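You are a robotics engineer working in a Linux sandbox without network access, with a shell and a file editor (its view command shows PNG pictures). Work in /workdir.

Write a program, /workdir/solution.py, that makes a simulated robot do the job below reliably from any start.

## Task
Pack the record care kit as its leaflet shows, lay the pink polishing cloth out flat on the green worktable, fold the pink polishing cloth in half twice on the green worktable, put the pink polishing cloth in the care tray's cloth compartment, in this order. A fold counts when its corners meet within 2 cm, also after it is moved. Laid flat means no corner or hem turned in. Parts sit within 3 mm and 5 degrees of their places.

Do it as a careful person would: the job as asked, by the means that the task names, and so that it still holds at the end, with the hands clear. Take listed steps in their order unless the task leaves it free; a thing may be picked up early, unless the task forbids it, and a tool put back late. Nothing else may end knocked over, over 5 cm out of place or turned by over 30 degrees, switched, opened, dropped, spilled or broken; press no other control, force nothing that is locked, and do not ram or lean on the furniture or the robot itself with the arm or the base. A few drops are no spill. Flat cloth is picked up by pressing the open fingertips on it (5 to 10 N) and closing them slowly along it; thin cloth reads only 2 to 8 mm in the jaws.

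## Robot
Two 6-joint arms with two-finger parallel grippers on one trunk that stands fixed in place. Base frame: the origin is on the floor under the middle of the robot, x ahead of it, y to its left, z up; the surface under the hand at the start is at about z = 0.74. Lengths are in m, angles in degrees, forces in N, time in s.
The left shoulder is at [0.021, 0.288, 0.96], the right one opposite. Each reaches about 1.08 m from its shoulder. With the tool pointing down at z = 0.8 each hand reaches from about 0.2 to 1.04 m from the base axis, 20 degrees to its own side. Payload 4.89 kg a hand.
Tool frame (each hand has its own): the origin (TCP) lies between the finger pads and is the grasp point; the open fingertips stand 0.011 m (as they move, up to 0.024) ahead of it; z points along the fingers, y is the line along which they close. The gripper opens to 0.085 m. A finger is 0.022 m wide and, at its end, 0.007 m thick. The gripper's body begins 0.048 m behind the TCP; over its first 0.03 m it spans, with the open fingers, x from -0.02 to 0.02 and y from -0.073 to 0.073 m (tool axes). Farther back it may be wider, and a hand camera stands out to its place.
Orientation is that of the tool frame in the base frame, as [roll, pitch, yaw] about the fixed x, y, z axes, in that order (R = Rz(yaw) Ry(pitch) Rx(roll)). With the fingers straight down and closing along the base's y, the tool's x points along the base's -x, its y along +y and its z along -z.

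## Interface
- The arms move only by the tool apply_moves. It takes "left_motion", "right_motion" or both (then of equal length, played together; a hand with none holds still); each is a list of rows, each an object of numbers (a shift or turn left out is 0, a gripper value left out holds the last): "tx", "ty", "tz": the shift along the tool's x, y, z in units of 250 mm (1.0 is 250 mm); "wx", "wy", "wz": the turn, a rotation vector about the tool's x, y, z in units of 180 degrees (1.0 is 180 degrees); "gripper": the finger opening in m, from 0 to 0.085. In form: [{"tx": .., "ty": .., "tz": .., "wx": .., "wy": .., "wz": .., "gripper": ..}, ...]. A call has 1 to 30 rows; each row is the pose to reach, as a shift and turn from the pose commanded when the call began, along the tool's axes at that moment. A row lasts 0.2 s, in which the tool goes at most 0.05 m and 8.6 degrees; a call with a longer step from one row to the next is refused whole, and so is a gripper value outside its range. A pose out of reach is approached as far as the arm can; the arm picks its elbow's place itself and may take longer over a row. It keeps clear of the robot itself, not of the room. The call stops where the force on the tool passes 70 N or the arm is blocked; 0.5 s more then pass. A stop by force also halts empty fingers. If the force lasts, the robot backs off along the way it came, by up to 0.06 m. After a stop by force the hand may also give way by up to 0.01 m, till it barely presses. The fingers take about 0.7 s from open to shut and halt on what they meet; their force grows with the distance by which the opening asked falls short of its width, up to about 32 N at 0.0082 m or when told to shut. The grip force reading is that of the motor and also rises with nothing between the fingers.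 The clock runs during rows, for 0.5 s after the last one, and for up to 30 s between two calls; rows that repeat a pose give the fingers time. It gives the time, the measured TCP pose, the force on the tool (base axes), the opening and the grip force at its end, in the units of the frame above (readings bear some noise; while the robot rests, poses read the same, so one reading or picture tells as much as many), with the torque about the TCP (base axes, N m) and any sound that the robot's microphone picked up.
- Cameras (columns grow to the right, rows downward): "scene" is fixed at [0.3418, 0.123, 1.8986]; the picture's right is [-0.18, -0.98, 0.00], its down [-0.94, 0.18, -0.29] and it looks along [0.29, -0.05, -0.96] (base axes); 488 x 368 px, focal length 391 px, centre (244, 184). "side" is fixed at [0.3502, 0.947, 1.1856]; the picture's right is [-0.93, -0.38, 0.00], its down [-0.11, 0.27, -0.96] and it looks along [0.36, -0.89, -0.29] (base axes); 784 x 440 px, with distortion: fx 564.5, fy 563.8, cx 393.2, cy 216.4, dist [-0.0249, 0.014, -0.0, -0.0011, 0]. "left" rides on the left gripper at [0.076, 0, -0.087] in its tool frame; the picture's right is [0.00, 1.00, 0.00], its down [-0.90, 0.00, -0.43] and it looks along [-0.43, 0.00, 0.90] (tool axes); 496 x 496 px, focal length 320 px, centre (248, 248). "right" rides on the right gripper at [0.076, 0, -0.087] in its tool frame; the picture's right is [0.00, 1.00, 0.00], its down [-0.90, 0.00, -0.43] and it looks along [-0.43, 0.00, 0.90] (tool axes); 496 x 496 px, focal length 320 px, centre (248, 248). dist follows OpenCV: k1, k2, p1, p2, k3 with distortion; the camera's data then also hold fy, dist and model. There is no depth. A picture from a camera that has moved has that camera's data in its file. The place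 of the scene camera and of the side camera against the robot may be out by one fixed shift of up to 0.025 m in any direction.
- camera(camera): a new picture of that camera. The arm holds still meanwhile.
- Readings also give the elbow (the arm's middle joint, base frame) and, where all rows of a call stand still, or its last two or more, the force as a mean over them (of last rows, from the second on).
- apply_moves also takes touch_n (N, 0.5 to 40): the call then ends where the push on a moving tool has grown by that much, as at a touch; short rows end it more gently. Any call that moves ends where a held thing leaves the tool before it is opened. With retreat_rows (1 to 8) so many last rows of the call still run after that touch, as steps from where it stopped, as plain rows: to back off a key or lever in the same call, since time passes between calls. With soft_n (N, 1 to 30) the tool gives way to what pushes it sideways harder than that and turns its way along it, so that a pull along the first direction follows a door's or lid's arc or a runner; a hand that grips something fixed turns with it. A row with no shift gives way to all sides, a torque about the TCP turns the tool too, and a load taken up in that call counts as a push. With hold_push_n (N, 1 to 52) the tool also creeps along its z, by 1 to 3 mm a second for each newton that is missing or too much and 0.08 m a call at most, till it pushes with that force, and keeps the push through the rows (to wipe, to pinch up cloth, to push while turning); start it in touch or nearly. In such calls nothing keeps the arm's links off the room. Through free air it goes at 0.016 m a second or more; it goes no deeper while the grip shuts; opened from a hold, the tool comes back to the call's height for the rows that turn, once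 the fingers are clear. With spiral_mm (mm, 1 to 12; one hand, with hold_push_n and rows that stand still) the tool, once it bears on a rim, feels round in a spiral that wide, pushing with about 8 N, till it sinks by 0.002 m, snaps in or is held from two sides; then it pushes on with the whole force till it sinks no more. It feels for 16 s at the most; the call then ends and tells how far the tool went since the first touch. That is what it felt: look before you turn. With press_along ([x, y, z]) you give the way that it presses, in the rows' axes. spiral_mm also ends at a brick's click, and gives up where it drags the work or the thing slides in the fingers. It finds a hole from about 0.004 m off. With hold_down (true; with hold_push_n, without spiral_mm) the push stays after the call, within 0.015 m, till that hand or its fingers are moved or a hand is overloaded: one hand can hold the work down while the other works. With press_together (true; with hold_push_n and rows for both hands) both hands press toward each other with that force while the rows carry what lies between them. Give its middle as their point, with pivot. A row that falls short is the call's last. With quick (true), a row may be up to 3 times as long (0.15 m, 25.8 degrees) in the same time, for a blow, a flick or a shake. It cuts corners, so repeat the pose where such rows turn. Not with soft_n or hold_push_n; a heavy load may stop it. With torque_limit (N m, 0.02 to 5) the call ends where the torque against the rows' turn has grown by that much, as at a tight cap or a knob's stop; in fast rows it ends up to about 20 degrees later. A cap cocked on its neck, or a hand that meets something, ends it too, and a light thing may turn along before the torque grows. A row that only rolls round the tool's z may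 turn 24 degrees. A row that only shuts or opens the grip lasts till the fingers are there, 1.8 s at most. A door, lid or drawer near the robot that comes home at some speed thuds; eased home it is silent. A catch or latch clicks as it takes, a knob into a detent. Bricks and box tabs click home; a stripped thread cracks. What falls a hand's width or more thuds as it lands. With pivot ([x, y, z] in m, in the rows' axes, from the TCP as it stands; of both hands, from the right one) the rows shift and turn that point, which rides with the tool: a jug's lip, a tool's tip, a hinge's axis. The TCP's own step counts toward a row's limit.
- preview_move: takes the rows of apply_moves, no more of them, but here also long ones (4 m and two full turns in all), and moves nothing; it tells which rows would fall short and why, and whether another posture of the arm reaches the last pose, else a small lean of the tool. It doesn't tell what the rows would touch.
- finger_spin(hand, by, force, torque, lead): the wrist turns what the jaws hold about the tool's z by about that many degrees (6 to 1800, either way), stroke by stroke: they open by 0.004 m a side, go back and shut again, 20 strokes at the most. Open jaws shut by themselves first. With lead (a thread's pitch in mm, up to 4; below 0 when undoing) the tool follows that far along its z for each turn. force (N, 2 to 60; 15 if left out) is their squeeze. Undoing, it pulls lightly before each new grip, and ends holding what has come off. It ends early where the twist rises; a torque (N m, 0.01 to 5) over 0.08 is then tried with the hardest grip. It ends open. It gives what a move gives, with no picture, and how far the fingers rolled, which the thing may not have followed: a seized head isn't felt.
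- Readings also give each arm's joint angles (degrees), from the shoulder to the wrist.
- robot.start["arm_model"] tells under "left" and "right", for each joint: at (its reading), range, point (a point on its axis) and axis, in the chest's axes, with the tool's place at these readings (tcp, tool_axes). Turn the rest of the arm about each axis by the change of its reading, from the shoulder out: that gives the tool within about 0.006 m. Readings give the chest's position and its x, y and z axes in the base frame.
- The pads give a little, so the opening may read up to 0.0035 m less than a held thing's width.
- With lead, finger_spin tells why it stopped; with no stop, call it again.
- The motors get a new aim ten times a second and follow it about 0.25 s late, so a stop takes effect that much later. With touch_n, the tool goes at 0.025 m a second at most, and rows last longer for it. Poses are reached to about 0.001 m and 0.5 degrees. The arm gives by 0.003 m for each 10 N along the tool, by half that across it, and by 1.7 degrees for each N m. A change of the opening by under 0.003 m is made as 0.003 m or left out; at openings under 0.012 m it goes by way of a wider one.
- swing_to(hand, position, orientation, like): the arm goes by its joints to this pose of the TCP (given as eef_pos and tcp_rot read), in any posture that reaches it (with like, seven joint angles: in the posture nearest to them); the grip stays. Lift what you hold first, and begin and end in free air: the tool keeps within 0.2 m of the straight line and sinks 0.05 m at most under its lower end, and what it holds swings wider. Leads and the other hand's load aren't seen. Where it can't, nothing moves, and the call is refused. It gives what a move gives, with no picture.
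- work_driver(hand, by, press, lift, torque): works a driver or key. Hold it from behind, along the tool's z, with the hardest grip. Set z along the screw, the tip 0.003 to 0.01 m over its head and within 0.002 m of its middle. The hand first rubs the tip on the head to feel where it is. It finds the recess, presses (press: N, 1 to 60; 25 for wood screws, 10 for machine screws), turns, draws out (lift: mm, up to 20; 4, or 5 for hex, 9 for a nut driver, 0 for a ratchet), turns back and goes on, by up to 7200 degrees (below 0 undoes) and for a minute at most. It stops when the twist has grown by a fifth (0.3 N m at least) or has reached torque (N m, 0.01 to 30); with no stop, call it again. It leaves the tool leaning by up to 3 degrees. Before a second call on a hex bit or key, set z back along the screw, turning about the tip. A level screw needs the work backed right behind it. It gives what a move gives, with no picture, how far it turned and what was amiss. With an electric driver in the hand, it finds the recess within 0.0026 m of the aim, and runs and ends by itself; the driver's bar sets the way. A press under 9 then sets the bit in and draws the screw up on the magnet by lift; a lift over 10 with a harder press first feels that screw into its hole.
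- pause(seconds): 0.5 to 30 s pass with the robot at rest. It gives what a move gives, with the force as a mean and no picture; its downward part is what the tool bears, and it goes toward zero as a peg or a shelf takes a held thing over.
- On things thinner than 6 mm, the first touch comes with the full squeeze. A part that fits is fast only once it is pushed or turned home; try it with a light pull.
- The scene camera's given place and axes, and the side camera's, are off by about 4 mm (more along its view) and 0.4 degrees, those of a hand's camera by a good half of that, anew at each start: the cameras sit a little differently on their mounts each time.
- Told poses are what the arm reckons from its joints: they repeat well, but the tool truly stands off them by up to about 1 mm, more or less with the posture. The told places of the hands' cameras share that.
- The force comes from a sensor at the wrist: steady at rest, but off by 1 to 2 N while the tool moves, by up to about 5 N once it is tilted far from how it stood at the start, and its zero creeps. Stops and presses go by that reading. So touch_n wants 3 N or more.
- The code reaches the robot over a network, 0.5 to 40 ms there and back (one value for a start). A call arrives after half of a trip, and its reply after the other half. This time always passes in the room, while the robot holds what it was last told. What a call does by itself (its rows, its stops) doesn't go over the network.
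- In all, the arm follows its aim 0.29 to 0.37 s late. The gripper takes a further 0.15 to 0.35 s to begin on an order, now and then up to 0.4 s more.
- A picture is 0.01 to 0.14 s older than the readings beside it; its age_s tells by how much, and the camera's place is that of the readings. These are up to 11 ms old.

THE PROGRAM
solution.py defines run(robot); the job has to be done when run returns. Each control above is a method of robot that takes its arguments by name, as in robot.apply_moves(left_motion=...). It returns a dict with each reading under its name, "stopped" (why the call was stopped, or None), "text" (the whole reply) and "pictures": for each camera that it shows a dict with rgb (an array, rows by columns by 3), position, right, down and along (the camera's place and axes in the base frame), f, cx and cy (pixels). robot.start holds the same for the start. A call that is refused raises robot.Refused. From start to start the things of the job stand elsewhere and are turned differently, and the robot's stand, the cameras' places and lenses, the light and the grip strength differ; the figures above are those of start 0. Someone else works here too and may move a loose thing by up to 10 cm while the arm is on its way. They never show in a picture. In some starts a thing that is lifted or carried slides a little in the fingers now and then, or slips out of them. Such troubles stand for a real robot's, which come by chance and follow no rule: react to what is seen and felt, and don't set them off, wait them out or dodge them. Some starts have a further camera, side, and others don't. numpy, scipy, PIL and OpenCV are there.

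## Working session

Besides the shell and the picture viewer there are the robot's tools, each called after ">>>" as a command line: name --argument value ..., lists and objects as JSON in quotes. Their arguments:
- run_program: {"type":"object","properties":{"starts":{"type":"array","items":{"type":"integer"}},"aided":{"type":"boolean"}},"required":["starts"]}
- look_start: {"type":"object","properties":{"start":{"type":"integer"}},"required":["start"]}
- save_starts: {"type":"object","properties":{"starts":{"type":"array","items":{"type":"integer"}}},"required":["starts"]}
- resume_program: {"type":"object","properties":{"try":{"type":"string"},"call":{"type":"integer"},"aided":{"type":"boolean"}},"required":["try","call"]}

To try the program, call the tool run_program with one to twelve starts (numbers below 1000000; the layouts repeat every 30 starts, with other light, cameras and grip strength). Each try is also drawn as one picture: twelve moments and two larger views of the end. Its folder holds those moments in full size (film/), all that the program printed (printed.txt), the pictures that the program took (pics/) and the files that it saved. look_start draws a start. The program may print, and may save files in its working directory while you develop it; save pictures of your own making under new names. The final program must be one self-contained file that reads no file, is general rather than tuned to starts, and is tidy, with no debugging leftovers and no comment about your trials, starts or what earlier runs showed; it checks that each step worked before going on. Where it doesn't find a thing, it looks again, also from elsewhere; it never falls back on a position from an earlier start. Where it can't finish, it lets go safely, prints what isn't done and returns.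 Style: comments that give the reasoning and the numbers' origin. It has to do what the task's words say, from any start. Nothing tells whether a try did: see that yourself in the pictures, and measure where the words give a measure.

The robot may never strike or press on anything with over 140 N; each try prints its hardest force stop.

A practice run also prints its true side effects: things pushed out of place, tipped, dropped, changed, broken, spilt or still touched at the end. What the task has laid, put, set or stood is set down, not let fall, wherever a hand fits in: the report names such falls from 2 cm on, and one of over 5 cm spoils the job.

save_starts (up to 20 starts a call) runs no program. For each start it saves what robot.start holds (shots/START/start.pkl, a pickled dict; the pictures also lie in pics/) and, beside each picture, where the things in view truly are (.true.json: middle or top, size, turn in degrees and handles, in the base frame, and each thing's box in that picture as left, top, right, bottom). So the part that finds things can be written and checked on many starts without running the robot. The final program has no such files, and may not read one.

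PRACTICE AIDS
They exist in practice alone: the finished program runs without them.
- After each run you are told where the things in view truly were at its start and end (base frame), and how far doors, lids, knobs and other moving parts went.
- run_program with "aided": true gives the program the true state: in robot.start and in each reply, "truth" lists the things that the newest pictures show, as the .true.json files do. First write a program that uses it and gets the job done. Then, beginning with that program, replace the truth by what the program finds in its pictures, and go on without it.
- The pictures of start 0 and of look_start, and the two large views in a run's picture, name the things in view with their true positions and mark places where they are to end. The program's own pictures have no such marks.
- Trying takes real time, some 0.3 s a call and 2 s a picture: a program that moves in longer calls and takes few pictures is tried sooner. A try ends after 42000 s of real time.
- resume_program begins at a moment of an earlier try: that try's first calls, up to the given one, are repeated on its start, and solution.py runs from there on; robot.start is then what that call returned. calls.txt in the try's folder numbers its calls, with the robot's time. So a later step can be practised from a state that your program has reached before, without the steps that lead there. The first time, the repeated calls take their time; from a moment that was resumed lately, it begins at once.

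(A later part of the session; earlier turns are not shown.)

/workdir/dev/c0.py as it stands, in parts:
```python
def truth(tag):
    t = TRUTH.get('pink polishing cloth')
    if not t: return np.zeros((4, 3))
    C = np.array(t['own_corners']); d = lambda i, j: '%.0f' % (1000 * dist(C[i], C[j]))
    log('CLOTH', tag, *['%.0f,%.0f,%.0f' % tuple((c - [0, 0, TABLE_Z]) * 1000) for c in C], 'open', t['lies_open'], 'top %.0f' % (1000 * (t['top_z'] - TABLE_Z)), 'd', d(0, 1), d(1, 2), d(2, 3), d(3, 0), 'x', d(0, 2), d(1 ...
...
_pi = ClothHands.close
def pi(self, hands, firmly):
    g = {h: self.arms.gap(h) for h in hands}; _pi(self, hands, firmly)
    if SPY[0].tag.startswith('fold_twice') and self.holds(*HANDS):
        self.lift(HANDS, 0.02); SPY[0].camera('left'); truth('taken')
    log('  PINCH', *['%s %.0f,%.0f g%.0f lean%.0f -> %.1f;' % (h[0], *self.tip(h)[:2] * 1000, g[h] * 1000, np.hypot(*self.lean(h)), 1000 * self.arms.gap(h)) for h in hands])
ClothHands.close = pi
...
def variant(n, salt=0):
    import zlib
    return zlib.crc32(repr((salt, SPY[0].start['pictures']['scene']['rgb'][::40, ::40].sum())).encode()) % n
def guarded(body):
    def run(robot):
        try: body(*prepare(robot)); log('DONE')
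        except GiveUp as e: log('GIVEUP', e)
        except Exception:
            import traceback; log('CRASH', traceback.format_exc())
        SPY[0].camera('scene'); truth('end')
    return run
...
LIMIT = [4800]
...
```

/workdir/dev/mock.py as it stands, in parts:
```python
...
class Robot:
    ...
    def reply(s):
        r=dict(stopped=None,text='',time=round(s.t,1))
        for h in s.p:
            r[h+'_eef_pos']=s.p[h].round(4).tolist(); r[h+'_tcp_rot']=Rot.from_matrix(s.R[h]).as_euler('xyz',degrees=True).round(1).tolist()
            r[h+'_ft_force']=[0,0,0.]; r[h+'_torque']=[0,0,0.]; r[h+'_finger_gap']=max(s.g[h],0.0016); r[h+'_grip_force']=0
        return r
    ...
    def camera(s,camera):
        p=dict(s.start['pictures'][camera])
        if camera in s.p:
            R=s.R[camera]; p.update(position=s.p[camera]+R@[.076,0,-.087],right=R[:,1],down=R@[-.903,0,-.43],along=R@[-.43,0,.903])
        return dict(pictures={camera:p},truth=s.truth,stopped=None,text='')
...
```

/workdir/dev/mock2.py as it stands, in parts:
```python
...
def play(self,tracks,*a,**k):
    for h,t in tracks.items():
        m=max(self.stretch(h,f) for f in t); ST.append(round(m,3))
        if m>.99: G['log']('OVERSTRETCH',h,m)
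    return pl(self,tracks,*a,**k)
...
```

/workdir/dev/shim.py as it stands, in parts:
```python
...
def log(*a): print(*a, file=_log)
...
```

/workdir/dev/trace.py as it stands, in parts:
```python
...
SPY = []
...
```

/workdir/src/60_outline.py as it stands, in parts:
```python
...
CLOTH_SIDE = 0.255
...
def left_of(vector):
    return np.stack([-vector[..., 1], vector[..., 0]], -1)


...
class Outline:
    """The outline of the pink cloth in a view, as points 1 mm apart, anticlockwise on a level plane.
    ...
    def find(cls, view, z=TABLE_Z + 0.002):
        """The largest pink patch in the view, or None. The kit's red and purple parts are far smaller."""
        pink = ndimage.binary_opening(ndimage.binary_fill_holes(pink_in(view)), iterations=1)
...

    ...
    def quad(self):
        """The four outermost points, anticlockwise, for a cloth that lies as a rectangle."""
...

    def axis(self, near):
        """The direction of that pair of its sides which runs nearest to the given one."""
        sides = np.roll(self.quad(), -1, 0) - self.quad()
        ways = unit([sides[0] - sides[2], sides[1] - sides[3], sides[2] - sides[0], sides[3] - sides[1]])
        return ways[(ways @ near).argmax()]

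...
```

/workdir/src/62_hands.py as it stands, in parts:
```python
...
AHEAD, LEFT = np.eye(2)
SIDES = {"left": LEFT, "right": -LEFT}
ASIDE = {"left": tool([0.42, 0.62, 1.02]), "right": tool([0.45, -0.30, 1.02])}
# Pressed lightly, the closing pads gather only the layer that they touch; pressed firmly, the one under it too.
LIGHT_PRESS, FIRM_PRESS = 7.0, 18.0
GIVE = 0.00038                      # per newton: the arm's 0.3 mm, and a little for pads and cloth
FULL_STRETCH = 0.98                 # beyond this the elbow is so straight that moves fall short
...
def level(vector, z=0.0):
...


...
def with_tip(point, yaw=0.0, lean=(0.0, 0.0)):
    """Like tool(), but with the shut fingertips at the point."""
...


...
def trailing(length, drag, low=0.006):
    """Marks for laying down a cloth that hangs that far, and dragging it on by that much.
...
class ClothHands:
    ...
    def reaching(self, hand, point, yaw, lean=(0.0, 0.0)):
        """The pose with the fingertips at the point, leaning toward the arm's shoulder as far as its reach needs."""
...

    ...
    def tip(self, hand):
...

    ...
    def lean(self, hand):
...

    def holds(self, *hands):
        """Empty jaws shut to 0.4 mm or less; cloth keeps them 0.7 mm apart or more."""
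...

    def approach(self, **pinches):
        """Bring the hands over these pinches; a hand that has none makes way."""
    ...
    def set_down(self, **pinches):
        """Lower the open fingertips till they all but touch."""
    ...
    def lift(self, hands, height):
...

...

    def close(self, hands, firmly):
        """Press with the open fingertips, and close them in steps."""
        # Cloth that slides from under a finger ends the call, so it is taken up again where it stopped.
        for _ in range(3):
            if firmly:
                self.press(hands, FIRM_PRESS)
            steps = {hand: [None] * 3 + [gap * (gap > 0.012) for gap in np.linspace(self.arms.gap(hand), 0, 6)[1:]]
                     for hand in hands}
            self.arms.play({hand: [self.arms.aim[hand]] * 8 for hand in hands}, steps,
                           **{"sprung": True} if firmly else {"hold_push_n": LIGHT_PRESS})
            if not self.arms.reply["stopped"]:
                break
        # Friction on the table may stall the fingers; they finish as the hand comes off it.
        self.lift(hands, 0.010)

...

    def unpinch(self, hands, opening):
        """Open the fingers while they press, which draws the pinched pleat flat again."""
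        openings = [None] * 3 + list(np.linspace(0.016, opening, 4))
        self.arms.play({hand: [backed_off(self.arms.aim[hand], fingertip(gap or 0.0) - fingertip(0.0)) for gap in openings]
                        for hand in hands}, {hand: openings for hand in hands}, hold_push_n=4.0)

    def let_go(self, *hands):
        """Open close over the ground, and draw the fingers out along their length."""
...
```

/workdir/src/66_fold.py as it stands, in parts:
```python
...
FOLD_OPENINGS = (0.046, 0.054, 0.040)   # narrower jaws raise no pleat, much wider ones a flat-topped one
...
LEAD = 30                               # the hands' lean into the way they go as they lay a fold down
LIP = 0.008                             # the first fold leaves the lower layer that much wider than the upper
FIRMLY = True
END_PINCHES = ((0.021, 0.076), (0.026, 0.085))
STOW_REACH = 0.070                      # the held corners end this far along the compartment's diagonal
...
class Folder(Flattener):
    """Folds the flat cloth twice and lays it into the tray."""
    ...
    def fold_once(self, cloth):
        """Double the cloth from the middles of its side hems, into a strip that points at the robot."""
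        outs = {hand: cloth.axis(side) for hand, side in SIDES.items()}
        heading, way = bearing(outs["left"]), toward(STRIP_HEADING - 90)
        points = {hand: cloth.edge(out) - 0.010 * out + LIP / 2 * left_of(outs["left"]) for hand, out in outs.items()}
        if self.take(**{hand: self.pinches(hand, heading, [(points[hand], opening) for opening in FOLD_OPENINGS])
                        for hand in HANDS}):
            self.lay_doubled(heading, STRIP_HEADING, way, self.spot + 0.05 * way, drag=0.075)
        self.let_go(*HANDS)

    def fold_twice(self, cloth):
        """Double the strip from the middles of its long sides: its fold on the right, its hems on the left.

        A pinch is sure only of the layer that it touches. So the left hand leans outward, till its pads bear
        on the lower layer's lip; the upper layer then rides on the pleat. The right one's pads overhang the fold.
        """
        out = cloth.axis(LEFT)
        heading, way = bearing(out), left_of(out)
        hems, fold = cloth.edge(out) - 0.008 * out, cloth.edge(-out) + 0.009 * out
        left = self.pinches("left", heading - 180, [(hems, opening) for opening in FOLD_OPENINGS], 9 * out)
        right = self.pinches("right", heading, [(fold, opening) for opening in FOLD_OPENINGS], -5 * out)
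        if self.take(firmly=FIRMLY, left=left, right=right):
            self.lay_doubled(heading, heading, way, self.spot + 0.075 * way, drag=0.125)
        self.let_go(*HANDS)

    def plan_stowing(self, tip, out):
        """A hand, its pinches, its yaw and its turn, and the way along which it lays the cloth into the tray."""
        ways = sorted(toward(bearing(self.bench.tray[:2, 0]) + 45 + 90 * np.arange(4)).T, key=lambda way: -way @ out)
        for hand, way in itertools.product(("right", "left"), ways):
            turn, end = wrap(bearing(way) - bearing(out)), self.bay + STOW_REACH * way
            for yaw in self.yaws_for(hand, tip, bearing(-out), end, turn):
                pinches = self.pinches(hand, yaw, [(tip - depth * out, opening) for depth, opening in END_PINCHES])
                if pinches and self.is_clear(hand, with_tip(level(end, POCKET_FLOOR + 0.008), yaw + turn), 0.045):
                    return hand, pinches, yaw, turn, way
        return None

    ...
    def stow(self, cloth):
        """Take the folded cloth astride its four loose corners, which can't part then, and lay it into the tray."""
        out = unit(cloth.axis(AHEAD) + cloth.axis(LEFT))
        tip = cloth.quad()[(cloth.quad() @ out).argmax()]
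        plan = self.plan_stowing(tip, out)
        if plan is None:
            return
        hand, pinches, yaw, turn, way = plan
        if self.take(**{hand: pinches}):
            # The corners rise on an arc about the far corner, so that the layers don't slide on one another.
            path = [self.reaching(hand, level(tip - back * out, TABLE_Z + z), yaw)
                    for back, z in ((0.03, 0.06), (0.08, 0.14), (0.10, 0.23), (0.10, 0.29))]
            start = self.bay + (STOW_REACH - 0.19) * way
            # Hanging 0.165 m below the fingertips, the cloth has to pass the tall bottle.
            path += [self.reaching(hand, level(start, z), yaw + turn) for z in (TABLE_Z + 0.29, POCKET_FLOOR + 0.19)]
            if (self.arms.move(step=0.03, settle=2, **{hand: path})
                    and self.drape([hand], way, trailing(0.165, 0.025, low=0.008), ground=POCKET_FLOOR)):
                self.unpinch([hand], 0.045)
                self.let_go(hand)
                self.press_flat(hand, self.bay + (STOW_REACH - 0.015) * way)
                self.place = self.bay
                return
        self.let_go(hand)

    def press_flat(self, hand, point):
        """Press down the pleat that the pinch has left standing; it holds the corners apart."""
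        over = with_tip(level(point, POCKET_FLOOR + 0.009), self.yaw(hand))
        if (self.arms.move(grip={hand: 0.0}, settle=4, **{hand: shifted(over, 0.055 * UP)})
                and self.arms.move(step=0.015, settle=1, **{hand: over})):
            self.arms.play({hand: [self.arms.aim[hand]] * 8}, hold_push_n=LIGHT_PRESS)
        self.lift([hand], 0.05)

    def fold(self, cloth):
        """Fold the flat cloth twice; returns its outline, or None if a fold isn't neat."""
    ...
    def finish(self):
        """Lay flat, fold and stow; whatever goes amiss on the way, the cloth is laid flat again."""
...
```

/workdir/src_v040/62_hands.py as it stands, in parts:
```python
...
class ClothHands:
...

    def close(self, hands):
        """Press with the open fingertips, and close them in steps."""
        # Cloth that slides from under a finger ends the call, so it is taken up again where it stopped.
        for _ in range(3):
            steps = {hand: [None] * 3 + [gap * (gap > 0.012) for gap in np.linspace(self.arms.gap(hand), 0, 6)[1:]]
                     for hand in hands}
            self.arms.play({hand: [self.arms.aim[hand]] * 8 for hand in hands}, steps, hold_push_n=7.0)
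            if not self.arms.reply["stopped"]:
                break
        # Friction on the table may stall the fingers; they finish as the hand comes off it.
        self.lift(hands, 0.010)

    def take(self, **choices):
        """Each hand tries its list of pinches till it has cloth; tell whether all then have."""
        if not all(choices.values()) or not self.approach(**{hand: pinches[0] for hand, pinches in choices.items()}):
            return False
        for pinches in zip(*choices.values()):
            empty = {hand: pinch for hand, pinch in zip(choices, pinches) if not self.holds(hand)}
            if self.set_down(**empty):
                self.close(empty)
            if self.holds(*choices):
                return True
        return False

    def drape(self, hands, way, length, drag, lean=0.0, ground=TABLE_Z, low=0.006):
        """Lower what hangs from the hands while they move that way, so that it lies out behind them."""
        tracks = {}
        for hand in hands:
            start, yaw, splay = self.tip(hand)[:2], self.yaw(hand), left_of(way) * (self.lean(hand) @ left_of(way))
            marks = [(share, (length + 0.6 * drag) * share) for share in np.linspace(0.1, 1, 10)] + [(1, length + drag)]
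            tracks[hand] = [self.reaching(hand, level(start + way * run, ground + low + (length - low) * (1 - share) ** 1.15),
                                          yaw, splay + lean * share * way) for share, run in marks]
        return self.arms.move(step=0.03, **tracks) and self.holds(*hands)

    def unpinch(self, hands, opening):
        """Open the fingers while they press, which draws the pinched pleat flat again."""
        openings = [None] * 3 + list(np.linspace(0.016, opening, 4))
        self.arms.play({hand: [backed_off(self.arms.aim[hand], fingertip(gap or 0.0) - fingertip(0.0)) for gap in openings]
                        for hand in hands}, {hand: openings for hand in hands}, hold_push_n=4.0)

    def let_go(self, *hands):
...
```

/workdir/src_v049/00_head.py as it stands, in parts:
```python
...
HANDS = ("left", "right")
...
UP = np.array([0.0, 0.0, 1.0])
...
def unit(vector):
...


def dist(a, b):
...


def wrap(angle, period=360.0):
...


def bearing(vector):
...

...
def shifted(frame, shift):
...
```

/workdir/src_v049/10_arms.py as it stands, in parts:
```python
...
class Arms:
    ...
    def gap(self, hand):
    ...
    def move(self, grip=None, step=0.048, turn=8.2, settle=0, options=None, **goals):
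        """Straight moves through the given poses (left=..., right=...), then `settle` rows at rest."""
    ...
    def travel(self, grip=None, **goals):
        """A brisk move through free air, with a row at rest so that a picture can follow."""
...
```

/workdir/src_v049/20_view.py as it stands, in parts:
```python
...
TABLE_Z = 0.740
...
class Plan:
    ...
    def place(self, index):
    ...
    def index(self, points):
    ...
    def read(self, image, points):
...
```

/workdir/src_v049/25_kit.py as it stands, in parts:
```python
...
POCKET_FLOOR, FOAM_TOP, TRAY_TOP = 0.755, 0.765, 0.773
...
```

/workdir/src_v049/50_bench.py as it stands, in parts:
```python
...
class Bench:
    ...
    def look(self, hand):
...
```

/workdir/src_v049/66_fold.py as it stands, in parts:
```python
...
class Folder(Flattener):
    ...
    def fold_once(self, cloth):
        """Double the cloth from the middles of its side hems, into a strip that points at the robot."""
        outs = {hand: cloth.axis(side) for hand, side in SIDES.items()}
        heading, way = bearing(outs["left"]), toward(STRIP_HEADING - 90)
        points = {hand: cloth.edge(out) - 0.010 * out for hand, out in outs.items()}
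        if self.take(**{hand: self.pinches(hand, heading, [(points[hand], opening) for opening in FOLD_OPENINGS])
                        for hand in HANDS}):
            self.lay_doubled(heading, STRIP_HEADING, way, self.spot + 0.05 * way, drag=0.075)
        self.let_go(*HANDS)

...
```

View /tmp/m.png

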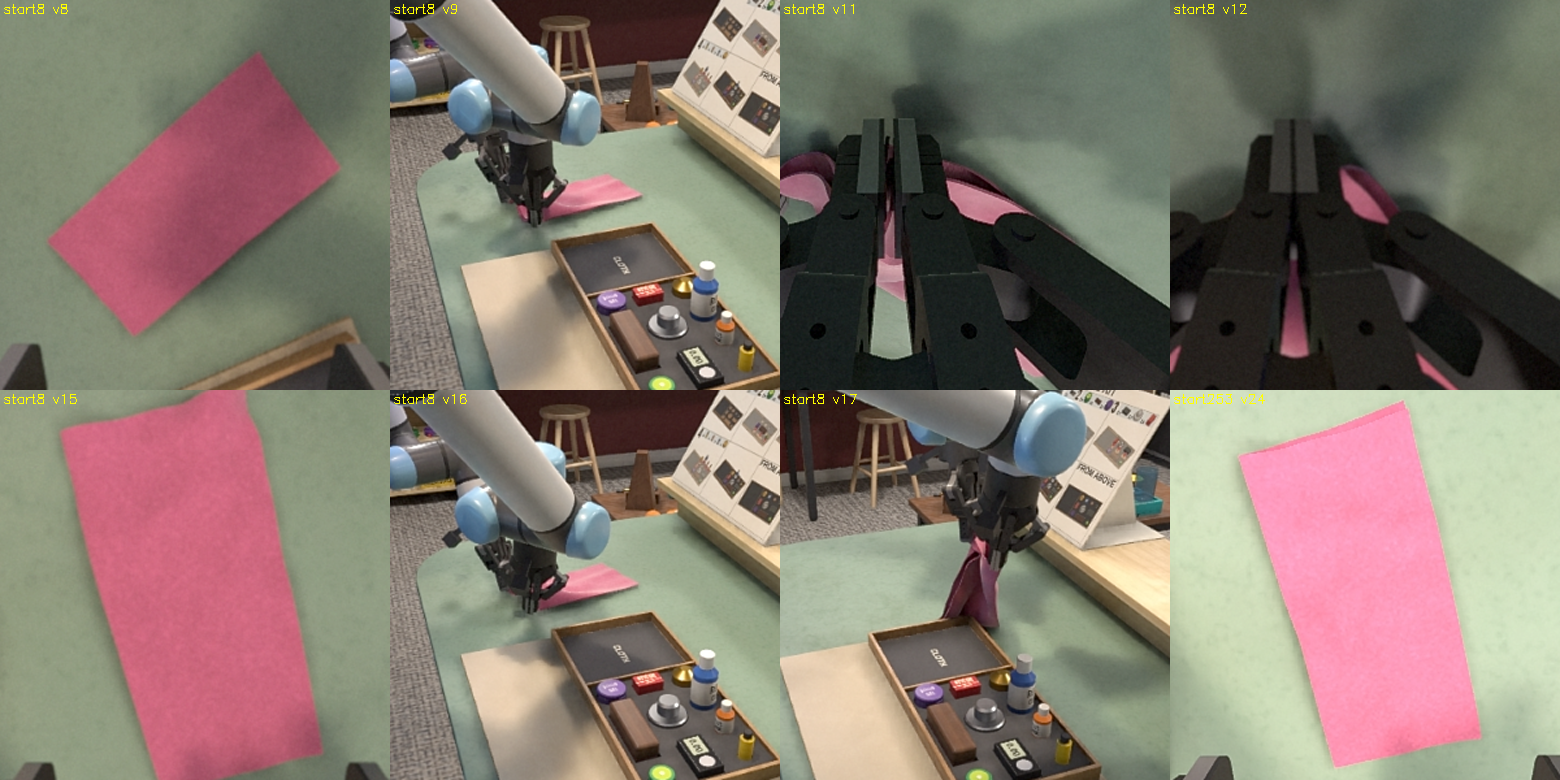

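```bash
cd /workdir && cp -r src src_v054 && python - <<'EOF'
import re
p='src/62_hands.py'; s=open(p).read()
old=s[s.index('    def close(self, hands, firmly):'):s.index('    def unpinch(')]
new='''    def close(self, hands):
        """Press with the open fingertips, and close them in steps."""
        # Cloth that slides from under a finger ends the call, so it is taken up again where it stopped.
        for _ in range(3):
            steps = {hand: [None] * 3 + [gap * (gap > 0.012) for gap in np.linspace(self.arms.gap(hand), 0, 6)[1:]]
                     for hand in hands}
            self.arms.play({hand: [self.arms.aim[hand]] * 8 for hand in hands}, steps, hold_push_n=LIGHT_PRESS)
            if not self.arms.reply["stopped"]:
                break
        # Friction on the table may stall the fingers; they finish as the hand comes off it.
        self.lift(hands, 0.010)

    def grasp(self, **choices):
        """Each hand tries its list of pinches till it has cloth; tell whether all then have."""
        for pinches in zip(*choices.values()):
            empty = {hand: pinch for hand, pinch in zip(choices, pinches) if not self.holds(hand)}
            if self.set_down(**empty):
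                self.close(empty)
            if self.holds(*choices):
                return True
        return False

    def take(self, **choices):
        return (all(choices.values()) and self.approach(**{hand: pinches[0] for hand, pinches in choices.items()})
                and self.grasp(**choices))

    def drape(self, hands, way, marks, lean=0.0, ground=TABLE_Z, **pace):
        """Lower what hangs from the hands while they move that way, so that it lies out behind them.

        The marks give the fingertips' height over the ground and the way they have gone by then.
        A hand that is lower than the other stays that much lower.
        """
        tracks, top = {}, max(self.tip(hand)[2] for hand in hands)
        for hand in hands:
            start, yaw = self.tip(hand) + (ground - top) * UP, self.yaw(hand)
            splay = left_of(way) * (self.lean(hand) @ left_of(way))
            tracks[hand] = [self.reaching(hand, start + level(way * run, height), yaw, splay + lean * way)
                            for height, run in marks]
        return self.arms.move(**{"step": 0.035, **pace}, **tracks) and self.holds(*hands)

'''
s=s.replace(old,new)
s=s.replace('''# Pressed lightly, the closing pads gather only the layer that they touch; pressed firmly, the one under it too.
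LIGHT_PRESS, FIRM_PRESS = 7.0, 18.0
''','''LIGHT_PRESS = 7.0                   # the middle of what the job's notes give for a pinch
''')
open(p,'w').write(s)

p='src/60_outline.py'; s=open(p).read()
s=s.replace('''    def axis(self, near):''','''    def tip(self, out):
        """That one of these four which points that way."""
        return self.quad()[(self.quad() @ out).argmax()]

    def axis(self, near):''')
open(p,'w').write(s)

p='src/66_fold.py'; s=open(p).read()
s=s.replace('''LIP = 0.008                             # the first fold leaves the lower layer that much wider than the upper
FIRMLY = True
''','''LOOSE_PINCHES = [(0.015, 0.064), (0.021, 0.076)]
FOLD_PINCH = (0.030, 0.009)             # how far from the strip's end and from its fold the right hand takes it
TRAIL = [(0.205, 0.080), (0.160, 0.155), (0.120, 0.200), (0.095, 0.225), (0.075, 0.245)]
PACE = dict(step=0.13, turn=20.0, settle=1, options={"quick": True})
''')
s=s.replace(''' - 0.010 * out + LIP / 2 * left_of(outs["left"]) for''',''' - 0.010 * out for''')
s=s.replace('self.spot + 0.05 * way, drag=0.075)','self.spot + 0.085 * way - 0.02 * left_of(way), drag=0.075)')
old=s[s.index('    def fold_twice('):s.index('    def plan_stowing(')]
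new='''    def end_in_view(self, along, beyond):
        """The two corners of the strip's end as the right hand sees them, or None if they don't look like that."""
        cloth = Outline.find(self.bench.look("right"), TABLE_Z + 0.003)
        points = cloth.points[cloth.real & (cloth.points @ along > beyond @ along)] if cloth else []
        if len(points) < 50:
            return None
        return {hand: points[(points @ (along + side[1] * left_of(along))).argmax()] for hand, side in SIDES.items()}

    def take_end(self, cloth, along):
        """Take the strip's far end: the left hand astride its two loose corners, the right one on its fold.

        A pinch from above is sure only of the layer that it touches, but one astride a corner gathers all.
        """
        across = left_of(along)
        out = unit(along + across)
        ways = [(cloth.tip(out) - depth * out, opening) for depth, opening in LOOSE_PINCHES]
        if not self.take(left=self.pinches("left", bearing(-out), ways)):
            return False
        self.arms.move(left=with_tip(level(self.tip("left"), TABLE_Z + 0.006), self.yaw("left"), 20 * out))

        def on_fold(end):
            point = end - FOLD_PINCH[0] * along + FOLD_PINCH[1] * across
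            return self.pinches("right", bearing(across), [(point, opening) for opening in FOLD_OPENINGS], -5 * across)

        # The left hand's pinch has drawn the end toward itself, so the right one looks again from above its place.
        end = cloth.tip(along - across)
        pinches = on_fold(end)
        if not pinches or not self.arms.travel(grip={"right": pinches[0].opening},
                                               right=shifted(pinches[0].frame, -0.02 * level(across) + 0.10 * UP)):
            return False
        seen = self.end_in_view(along, end - 0.06 * along)
        if seen and dist(seen["right"], end) < 0.03:
            pinches = on_fold(seen["right"]) or pinches
        return self.grasp(right=pinches)

    def trail_strip(self, along):
        """Hang the strip from the hands and draw it toward the robot, till its lower half lies on the table."""
        across = left_of(along)
        apart, start = (self.tip("left") - self.tip("right"))[:2] @ across, self.spot + 0.135 * along - 0.04 * across
        # The right hand's pleat has used up more of the strip's length.
        hung = {hand: [shifted(self.arms.aim[hand], 0.10 * UP),
                       self.reaching(hand, level(start + side[1] * apart / 2 * across, TABLE_Z + z), self.yaw(hand),
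                                     side[1] * splay * across)]
                for (hand, side), z, splay in zip(SIDES.items(), (0.260, 0.245), (14, 8))}
        self.place = start - 0.12 * along
        return (self.arms.move(step=0.035, settle=3, **hung) and self.drape(HANDS, -along, TRAIL, 15, **PACE)
                and self.drape(HANDS, along, [(0.095, 0.03), (0.105, 0.065)], settle=1))

    def lay_over(self, along):
        """Look where the strip's lower end lies, and put the held end down on it."""
        middle = np.mean([self.tip(hand)[:2] for hand in HANDS], 0)
        ends = self.end_in_view(along, middle + 0.06 * along)
        if not ends or abs(dist(*ends.values()) - CLOTH_SIDE / 2) > 0.03:
            ends = {hand: middle + CLOTH_SIDE / 2 * (along + side[1] / 2 * left_of(along)) for hand, side in SIDES.items()}
        across = unit(ends["left"] - ends["right"])
        turn, along = wrap(bearing(across) - bearing(along) - 90), -left_of(across)
        out = unit(along + across)
        goals = {"left": ends["left"] - (LOOSE_PINCHES[0][0] + 0.006) * out,
                 "right": ends["right"] - (FOLD_PINCH[0] + 0.012) * along + FOLD_PINCH[1] * across}
        # Keep their distance: the cloth between them is taut.
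        apart = (self.tip("left") - self.tip("right"))[:2] @ across
        goals["right"] += across * max((goals["left"] - goals["right"]) @ across - apart - 0.004, 0)
        leans = {"left": 17 * out, "right": -7 * across}
        tracks = {}
        for hand in HANDS:
            start, goal = self.tip(hand), level(goals[hand], TABLE_Z + 0.009)
            tracks[hand] = [self.reaching(hand, start + (goal - start) * [share, share, share ** 1.4],
                                          self.yaw(hand) + share * turn, leans[hand]) for share in np.linspace(0.2, 1, 5)]
        self.place = np.mean(list(ends.values()), 0) - CLOTH_SIDE / 4 * along
        if self.arms.move(step=0.03, settle=1, **tracks) and self.holds(*HANDS):
            self.unpinch(HANDS, 0.046)
            self.let_go(*HANDS)
            self.press_flat("left", level(ends["left"] - 0.017 * out, TABLE_Z), leans["left"])

    def fold_twice(self, cloth):
        """Fold the strip's near half under its far half, so that the held end is never turned over."""
        along = cloth.axis(AHEAD)
        if self.take_end(cloth, along) and self.trail_strip(along):
            self.lay_over(along)
        self.let_go(*HANDS)

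'''
s=s.replace(old,new)
s=s.replace('tip = cloth.quad()[(cloth.quad() @ out).argmax()]','tip = cloth.tip(out)')
s=s.replace('self.press_flat(hand, self.bay + (STOW_REACH - 0.015) * way)','self.press_flat(hand, level(self.bay + (STOW_REACH - 0.015) * way, POCKET_FLOOR))')
s=s.replace('''    def press_flat(self, hand, point):''','''    def press_flat(self, hand, point, lean=None):''')
s=s.replace('''        over = with_tip(level(point, POCKET_FLOOR + 0.009), self.yaw(hand))
''','''        if lean is not None:
            self.arms.move(right=shifted(self.arms.aim["right"], [0, -0.06, 0.06]))
        over = with_tip(point + 0.009 * UP, self.yaw(hand))
''')
open(p,'w').write(s)

p='dev/c0.py'; s=open(p).read()
s=s.replace('''def pi(self, hands, firmly):
    g = {h: self.arms.gap(h) for h in hands}; _pi(self, hands, firmly)
    if SPY[0].tag.startswith('fold_twice') and self.holds(*HANDS):
        self.lift(HANDS, 0.02); SPY[0].camera('left'); truth('taken')
''','''def pi(self, hands):
    g = {h: self.arms.gap(h) for h in hands}; _pi(self, hands)
    if SPY[0].tag.startswith('fold_twice'): SPY[0].camera('left'); truth('taken')
''')
open(p,'w').write(s)
EOF
cat > dev/c3.py <<'EOF'
LIMIT[0] = 1500
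def side(): SPY[0].camera('side' if 'side' in SPY[0].start.get('pictures', {'side': 1}) else 'scene')
_pf = Folder.press_flat
def pf(self, *a): side(); truth('before'); _pf(self, *a)
Folder.press_flat = pf
_up = Folder.unpinch
def up(self, *a):
    if not SPY[0].tag.startswith('spread'): side(); truth('laid'); log('  TIPS', *[(1000 * (self.tip(h) - TABLE_Z * UP)).round() for h in HANDS])
    _up(self, *a)
Folder.unpinch = up
_ev = Folder.end_in_view
def ev(self, *a):
    r = _ev(self, *a); truth('end'); log('  END', r and [(1000 * p).round() for p in r.values()], 'tips', *[(1000 * (self.tip(h) - TABLE_Z * UP)).round() for h in HANDS]); side(); return r
Folder.end_in_view = ev
_ft = Folder.fold_twice
def ft(self, *a):
    _ft(self, *a); LIMIT[0] = 0
Folder.fold_twice = ft
def body(r, f):
    global PACE
    v = variant(4)
    if v % 2: PACE = {}; TRAIL[:] = trailing(0.22, 0.065)[:8]
    if v // 2: LOOSE_PINCHES[:] = [(0.020, 0.074), (0.024, 0.082)]
    log('VAR', 'slow' * (v % 2), 'deep' * (v // 2))
    f.survey = lambda: None
    f.finish()
run = guarded(body)
EOF
dev/build.sh dev/c0.py dev/c3.py && for n in 13 21 5; do python dev/mock2.py $n; grep -vE "^ \[" /tmp/mock/log.txt | cut -c1-170 | sed -n '/fold_once/,$p' | head -50; done
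```

```text
13 sim time 214 max stretch 0.969
> fold_once 
  PINCH l 580,268 g46 lean0 -> 1.6; r 580,32 g46 lean0 -> 1.6;
< take  -> True
CLOTH hanging 685,404,1 703,303,1 764,221,1 580,271,1 open 0.33 top 59 d 103 102 191 169 x 199 127
  GRIP l:1/148 r:3/216 236 [ 0.2588 -0.9659]
< drape (left,right),[ 0.259 -0.966],((0.113,0),(0.1023,0.03344),(0.0916,0.06336),(0.0809,0.08976),(0.0702,0.1126),(0.0595,0.132 -> True
CLOTH letgo 685,404,1 703,303,1 764,221,1 580,271,1 open 0.33 top 59 d 103 102 191 169 x 199 127
< fold_once  -> None
CLOTH see 685,404,1 703,303,1 764,221,1 580,271,1 open 0.33 top 59 d 103 102 191 169 x 199 127
  OUT sides [129. 257. 129. 257.] span [129. 257.] area 0.506  True 427,149:0.88- 460,25:0.88- 674,216:0.87- 707,92:0.87-
> fold_twice 
CLOTH taken 685,404,1 703,303,1 764,221,1 580,271,1 open 0.33 top 59 d 103 102 191 169 x 199 127
  PINCH l 667,203 g64 lean0 -> 1.6;
< take  -> True
CLOTH end 685,404,1 703,303,1 764,221,1 580,271,1 open 0.33 top 59 d 103 102 191 169 x 199 127
  END [array([674., 213.]), array([706.,  92.])] tips [667. 203.   6.] [682.  74.  98.]
CLOTH taken 685,404,1 703,303,1 764,221,1 580,271,1 open 0.33 top 59 d 103 102 191 169 x 199 127
  PINCH r 675,93 g46 lean5 -> 1.6;
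CLOTH hanging 685,404,1 703,303,1 764,221,1 580,271,1 open 0.33 top 59 d 103 102 191 169 x 199 127
  GRIP l:2/266 r:2/277 110 [-0.9652 -0.2616]
< drape (left,right),[-0.965 -0.262],((0.205,0.08),(0.16,0.155),(0.12,0.2),(0.095,0.225),(0.075,0.245)),15 -> True
CLOTH hanging 685,404,1 703,303,1 764,221,1 580,271,1 open 0.33 top 59 d 103 102 191 169 x 199 127
  GRIP l:3/190 r:3/261 110 [0.9652 0.2616]
< drape (left,right),[0.965 0.262],((0.095,0.03),(0.105,0.065)) -> True
CLOTH end 685,404,1 703,303,1 764,221,1 580,271,1 open 0.33 top 59 d 103 102 191 169 x 199 127
  END [array([672., 214.]), array([706.,  92.])] tips [533. 152. 105.] [561.  47.  90.]
CLOTH laid 685,404,1 703,303,1 764,221,1 580,271,1 open 0.33 top 59 d 103 102 191 169 x 199 127
  TIPS [662. 195.   9.] [663.  89.   9.]
CLOTH letgo 685,404,1 703,303,1 764,221,1 580,271,1 open 0.33 top 59 d 103 102 191 169 x 199 127
CLOTH before 685,404,1 703,303,1 764,221,1 580,271,1 open 0.33 top 59 d 103 102 191 169 x 199 127
CLOTH letgo 685,404,1 703,303,1 764,221,1 580,271,1 open 0.33 top 59 d 103 102 191 169 x 199 127
< fold_twice  -> None
CLOTH see 685,404,1 703,303,1 764,221,1 580,271,1 open 0.33 top 59 d 103 102 191 169 x 199 127
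  OUT sides [128. 129. 127. 128.] span [128. 129.] area 0.250  True 673,214:0.88- 550,181:0.87- 582,58:0.87- 705,91:0.87-
> put_away 
> stow 
  PINCH r 663,196 g76 lean0 -> 1.6;
< take  -> True
CLOTH hanging 685,404,1 703,303,1 764,221,1 580,271,1 open 0.33 top 59 d 103 102 191 169 x 199 127
  GRIP r:3/526 843 [0.7071 0.7071]
< drape (right),[0.707 0.707],((0.165,0),(0.1493,0.03382),(0.1336,0.06408),(0.1179,0.09078),(0.1022,0.1139),(0.0865,0.1335)) -> True
CLOTH laid 685,404,1 703,303,1 764,221,1 580,271,1 open 0.33 top 59 d 103 102 191 169 x 199 127
  TIPS [420. 620. 256.] [677. -79.  23.]
CLOTH letgo 685,404,1 703,303,1 764,221,1 580,271,1 open 0.33 top 59 d 103 102 191 169 x 199 127
CLOTH before 685,404,1 703,303,1 764,221,1 580,271,1 open 0.33 top 59 d 103 102 191 169 x 199 127
< stow  -> None
CLOTH see 685,404,1 703,303,1 764,221,1 580,271,1 open 0.33 top 59 d 103 102 191 169 x 199 127
  OUT sides [129. 129. 129. 129.] span [129. 129.] area 0.252  True 563,-192:0.88- 563,-64:0.88- 691,-64:0.88- 691,-192:0.88-
< put_away  -> True
DONE
21 sim time 220 max stretch 0.981
> fold_once 
  PINCH l 580,368 g46 lean0 -> 1.6; r 580,132 g46 lean0 -> 1.6;
< take  -> True
CLOTH hanging 782,467,1 788,376,1 846,293,1 676,363,1 open 0.31 top 64 d 91 101 184 148 x 185 113
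  GRIP l:3/137 r:3/293 236 [ 0.2588 -0.9659]
< drape (left,right),[ 0.259 -0.966],((0.113,0),(0.1023,0.03344),(0.0916,0.06336),(0.0809,0.08976),(0.0702,0.1126),(0.0595,0.132 -> True
CLOTH letgo 782,467,1 788,376,1 846,293,1 676,363,1 open 0.31 top 64 d 91 101 184 148 x 185 113
< fold_once  -> None
CLOTH see 782,467,1 788,376,1 846,293,1 676,363,1 open 0.31 top 64 d 91 101 184 148 x 185 113
  OUT sides [129. 255. 129. 257.] span [129. 257.] area 0.505  True 674,316:0.88- 707,192:0.87- 427,250:0.87- 460,125:0.87-
> fold_twice 
CLOTH taken 782,467,1 788,376,1 846,293,1 676,363,1 open 0.31 top 64 d 91 101 184 148 x 185 113
  PINCH l 666,303 g64 lean0 -> 1.6;
< take  -> True
CLOTH end 782,467,1 788,376,1 846,293,1 676,363,1 open 0.31 top 64 d 91 101 184 148 x 185 113
  END [array([673., 314.]), array([707., 192.])] tips [666. 303.   6.] [681. 174.  98.]
CLOTH taken 782,467,1 788,376,1 846,293,1 676,363,1 open 0.31 top 64 d 91 101 184 148 x 185 113
  PINCH r 675,193 g46 lean5 -> 1.6;
CLOTH hanging 782,467,1 788,376,1 846,293,1 676,363,1 open 0.31 top 64 d 91 101 184 148 x 185 113
  GRIP l:3/269 r:2/286 110 [-0.966  -0.2585]
< drape (left,right),[-0.966 -0.259],((0.205,0.08),(0.16,0.155),(0.12,0.2),(0.095,0.225),(0.075,0.245)),15 -> True
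CLOTH hanging 782,467,1 788,376,1 846,293,1 676,363,1 open 0.31 top 64 d 91 101 184 148 x 185 113
  GRIP l:3/253 r:3/299 110 [0.966  0.2585]
< drape (left,right),[0.966 0.259],((0.095,0.03),(0.105,0.065)) -> True
CLOTH end 782,467,1 788,376,1 846,293,1 676,363,1 open 0.31 top 64 d 91 101 184 148 x 185 113
  END [array([673., 313.]), array([706., 192.])] tips [533. 252. 105.] [561. 147.  90.]
CLOTH laid 782,467,1 788,376,1 846,293,1 676,363,1 open 0.31 top 64 d 91 101 184 148 x 185 113
  TIPS [663. 295.   9.] [663. 190.   9.]
CLOTH letgo 782,467,1 788,376,1 846,293,1 676,363,1 open 0.31 top 64 d 91 101 184 148 x 185 113
CLOTH before 782,467,1 788,376,1 846,293,1 676,363,1 open 0.31 top 64 d 91 101 184 148 x 185 113
CLOTH letgo 782,467,1 788,376,1 846,293,1 676,363,1 open 0.31 top 64 d 91 101 184 148 x 185 113
< fold_twice  -> None
CLOTH see 782,467,1 788,376,1 846,293,1 676,363,1 open 0.31 top 64 d 91 101 184 148 x 185 113
  OUT sides [128. 129. 127. 128.] span [128. 128.] area 0.250  True 674,314:0.88- 550,282:0.87- 583,158:0.87- 706,191:0.87-
> put_away 
> stow 
  PINCH r 664,297 g76 lean8 -> 1.6;
< take  -> True
CLOTH hanging 782,467,1 788,376,1 846,293,1 676,363,1 open 0.31 top 64 d 91 101 184 148 x 185 113
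  GRIP r:2/520 754 [0.7071 0.7071]
< drape (right),[0.707 0.707],((0.165,0),(0.1493,0.03382),(0.1336,0.06408),(0.1179,0.09078),(0.1022,0.1139),(0.0865,0.1335)) -> True
CLOTH laid 782,467,1 788,376,1 846,293,1 676,363,1 open 0.31 top 64 d 91 101 184 148 x 185 113
  TIPS [420. 620. 256.] [726.  22.  23.]
CLOTH letgo 782,467,1 788,376,1 846,293,1 676,363,1 open 0.31 top 64 d 91 101 184 148 x 185 113
CLOTH before 782,467,1 788,376,1 846,293,1 676,363,1 open 0.31 top 64 d 91 101 184 148 x 185 113
< stow  -> None
CLOTH see 782,467,1 788,376,1 846,293,1 676,363,1 open 0.31 top 64 d 91 101 184 148 x 185 113
  OUT sides [129. 129. 129. 129.] span [129. 129.] area 0.252  True 613,-92:0.88- 613,36:0.88- 741,36:0.88- 741,-92:0.88-
< put_away  -> True
DONE
5 sim time 222 max stretch 0.982
> fold_once 
  PINCH l 580,368 g46 lean0 -> 1.6; r 580,132 g46 lean0 -> 1.6;
< take  -> True
CLOTH hanging 630,474,1 673,396,1 744,309,1 552,339,1 open 0.32 top 62 d 89 112 194 156 x 201 134
  GRIP l:1/138 r:3/190 236 [ 0.2588 -0.9659]
< drape (left,right),[ 0.259 -0.966],((0.113,0),(0.1023,0.03344),(0.0916,0.06336),(0.0809,0.08976),(0.0702,0.1126),(0.0595,0.132 -> True
CLOTH letgo 630,474,1 673,396,1 744,309,1 552,339,1 open 0.32 top 62 d 89 112 194 156 x 201 134
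< fold_once  -> None
CLOTH see 630,474,1 673,396,1 744,309,1 552,339,1 open 0.32 top 62 d 89 112 194 156 x 201 134
  OUT sides [129. 255. 129. 257.] span [129. 257.] area 0.505  True 674,315:0.88- 707,192:0.87- 427,250:0.87- 460,125:0.87-
> fold_twice 
CLOTH taken 630,474,1 673,396,1 744,309,1 552,339,1 open 0.32 top 62 d 89 112 194 156 x 201 134
  PINCH l 666,303 g64 lean0 -> 1.6;
< take  -> True
CLOTH end 630,474,1 673,396,1 744,309,1 552,339,1 open 0.32 top 62 d 89 112 194 156 x 201 134
  END [array([673., 314.]), array([707., 192.])] tips [666. 303.   6.] [681. 173.  98.]
CLOTH taken 630,474,1 673,396,1 744,309,1 552,339,1 open 0.32 top 62 d 89 112 194 156 x 201 134
  PINCH r 675,193 g46 lean5 -> 1.6;
CLOTH hanging 630,474,1 673,396,1 744,309,1 552,339,1 open 0.32 top 62 d 89 112 194 156 x 201 134
  GRIP l:2/262 r:2/270 110 [-0.9661 -0.258 ]
< drape (left,right),[-0.966 -0.258],((0.22,0),(0.1986,0.05187),(0.1772,0.09828),(0.1558,0.1392),(0.1344,0.1747),(0.113,0.2048)) -> True
CLOTH hanging 630,474,1 673,396,1 744,309,1 552,339,1 open 0.32 top 62 d 89 112 194 156 x 201 134
  GRIP l:3/151 r:3/224 110 [0.9661 0.258 ]
< drape (left,right),[0.966 0.258],((0.095,0.03),(0.105,0.065)) -> True
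CLOTH end 630,474,1 673,396,1 744,309,1 552,339,1 open 0.32 top 62 d 89 112 194 156 x 201 134
  END [array([674., 313.]), array([706., 192.])] tips [529. 252. 105.] [558. 146.  90.]
CLOTH laid 630,474,1 673,396,1 744,309,1 552,339,1 open 0.32 top 62 d 89 112 194 156 x 201 134
  TIPS [663. 295.   9.] [663. 190.   9.]
CLOTH letgo 630,474,1 673,396,1 744,309,1 552,339,1 open 0.32 top 62 d 89 112 194 156 x 201 134
CLOTH before 630,474,1 673,396,1 744,309,1 552,339,1 open 0.32 top 62 d 89 112 194 156 x 201 134
CLOTH letgo 630,474,1 673,396,1 744,309,1 552,339,1 open 0.32 top 62 d 89 112 194 156 x 201 134
< fold_twice  -> None
CLOTH see 630,474,1 673,396,1 744,309,1 552,339,1 open 0.32 top 62 d 89 112 194 156 x 201 134
  OUT sides [128. 129. 127. 128.] span [128. 128.] area 0.250  True 674,314:0.88- 550,281:0.87- 583,158:0.87- 706,191:0.87-
> put_away 
> stow 
  PINCH r 664,297 g76 lean8 -> 1.6;
< take  -> True
CLOTH hanging 630,474,1 673,396,1 744,309,1 552,339,1 open 0.32 top 62 d 89 112 194 156 x 201 134
  GRIP r:3/499 738 [0.7071 0.7071]
< drape (right),[0.707 0.707],((0.165,0),(0.1493,0.03382),(0.1336,0.06408),(0.1179,0.09078),(0.1022,0.1139),(0.0865,0.1335)) -> True
CLOTH laid 630,474,1 673,396,1 744,309,1 552,339,1 open 0.32 top 62 d 89 112 194 156 x 201 134
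  TIPS [420. 620. 256.] [626.  22.  23.]
CLOTH letgo 630,474,1 673,396,1 744,309,1 552,339,1 open 0.32 top 62 d 89 112 194 156 x 201 134
CLOTH before 630,474,1 673,396,1 744,309,1 552,339,1 open 0.32 top 62 d 89 112 194 156 x 201 134
< stow  -> None
CLOTH see 630,474,1 673,396,1 744,309,1 552,339,1 open 0.32 top 62 d 89 112 194 156 x 201 134
  OUT sides [129. 129. 129. 129.] span [129. 129.] area 0.252  True 513,36:0.88- 513,-92:0.88- 641,36:0.88- 641,-92:0.88-
< put_away  -> True
DONE
```

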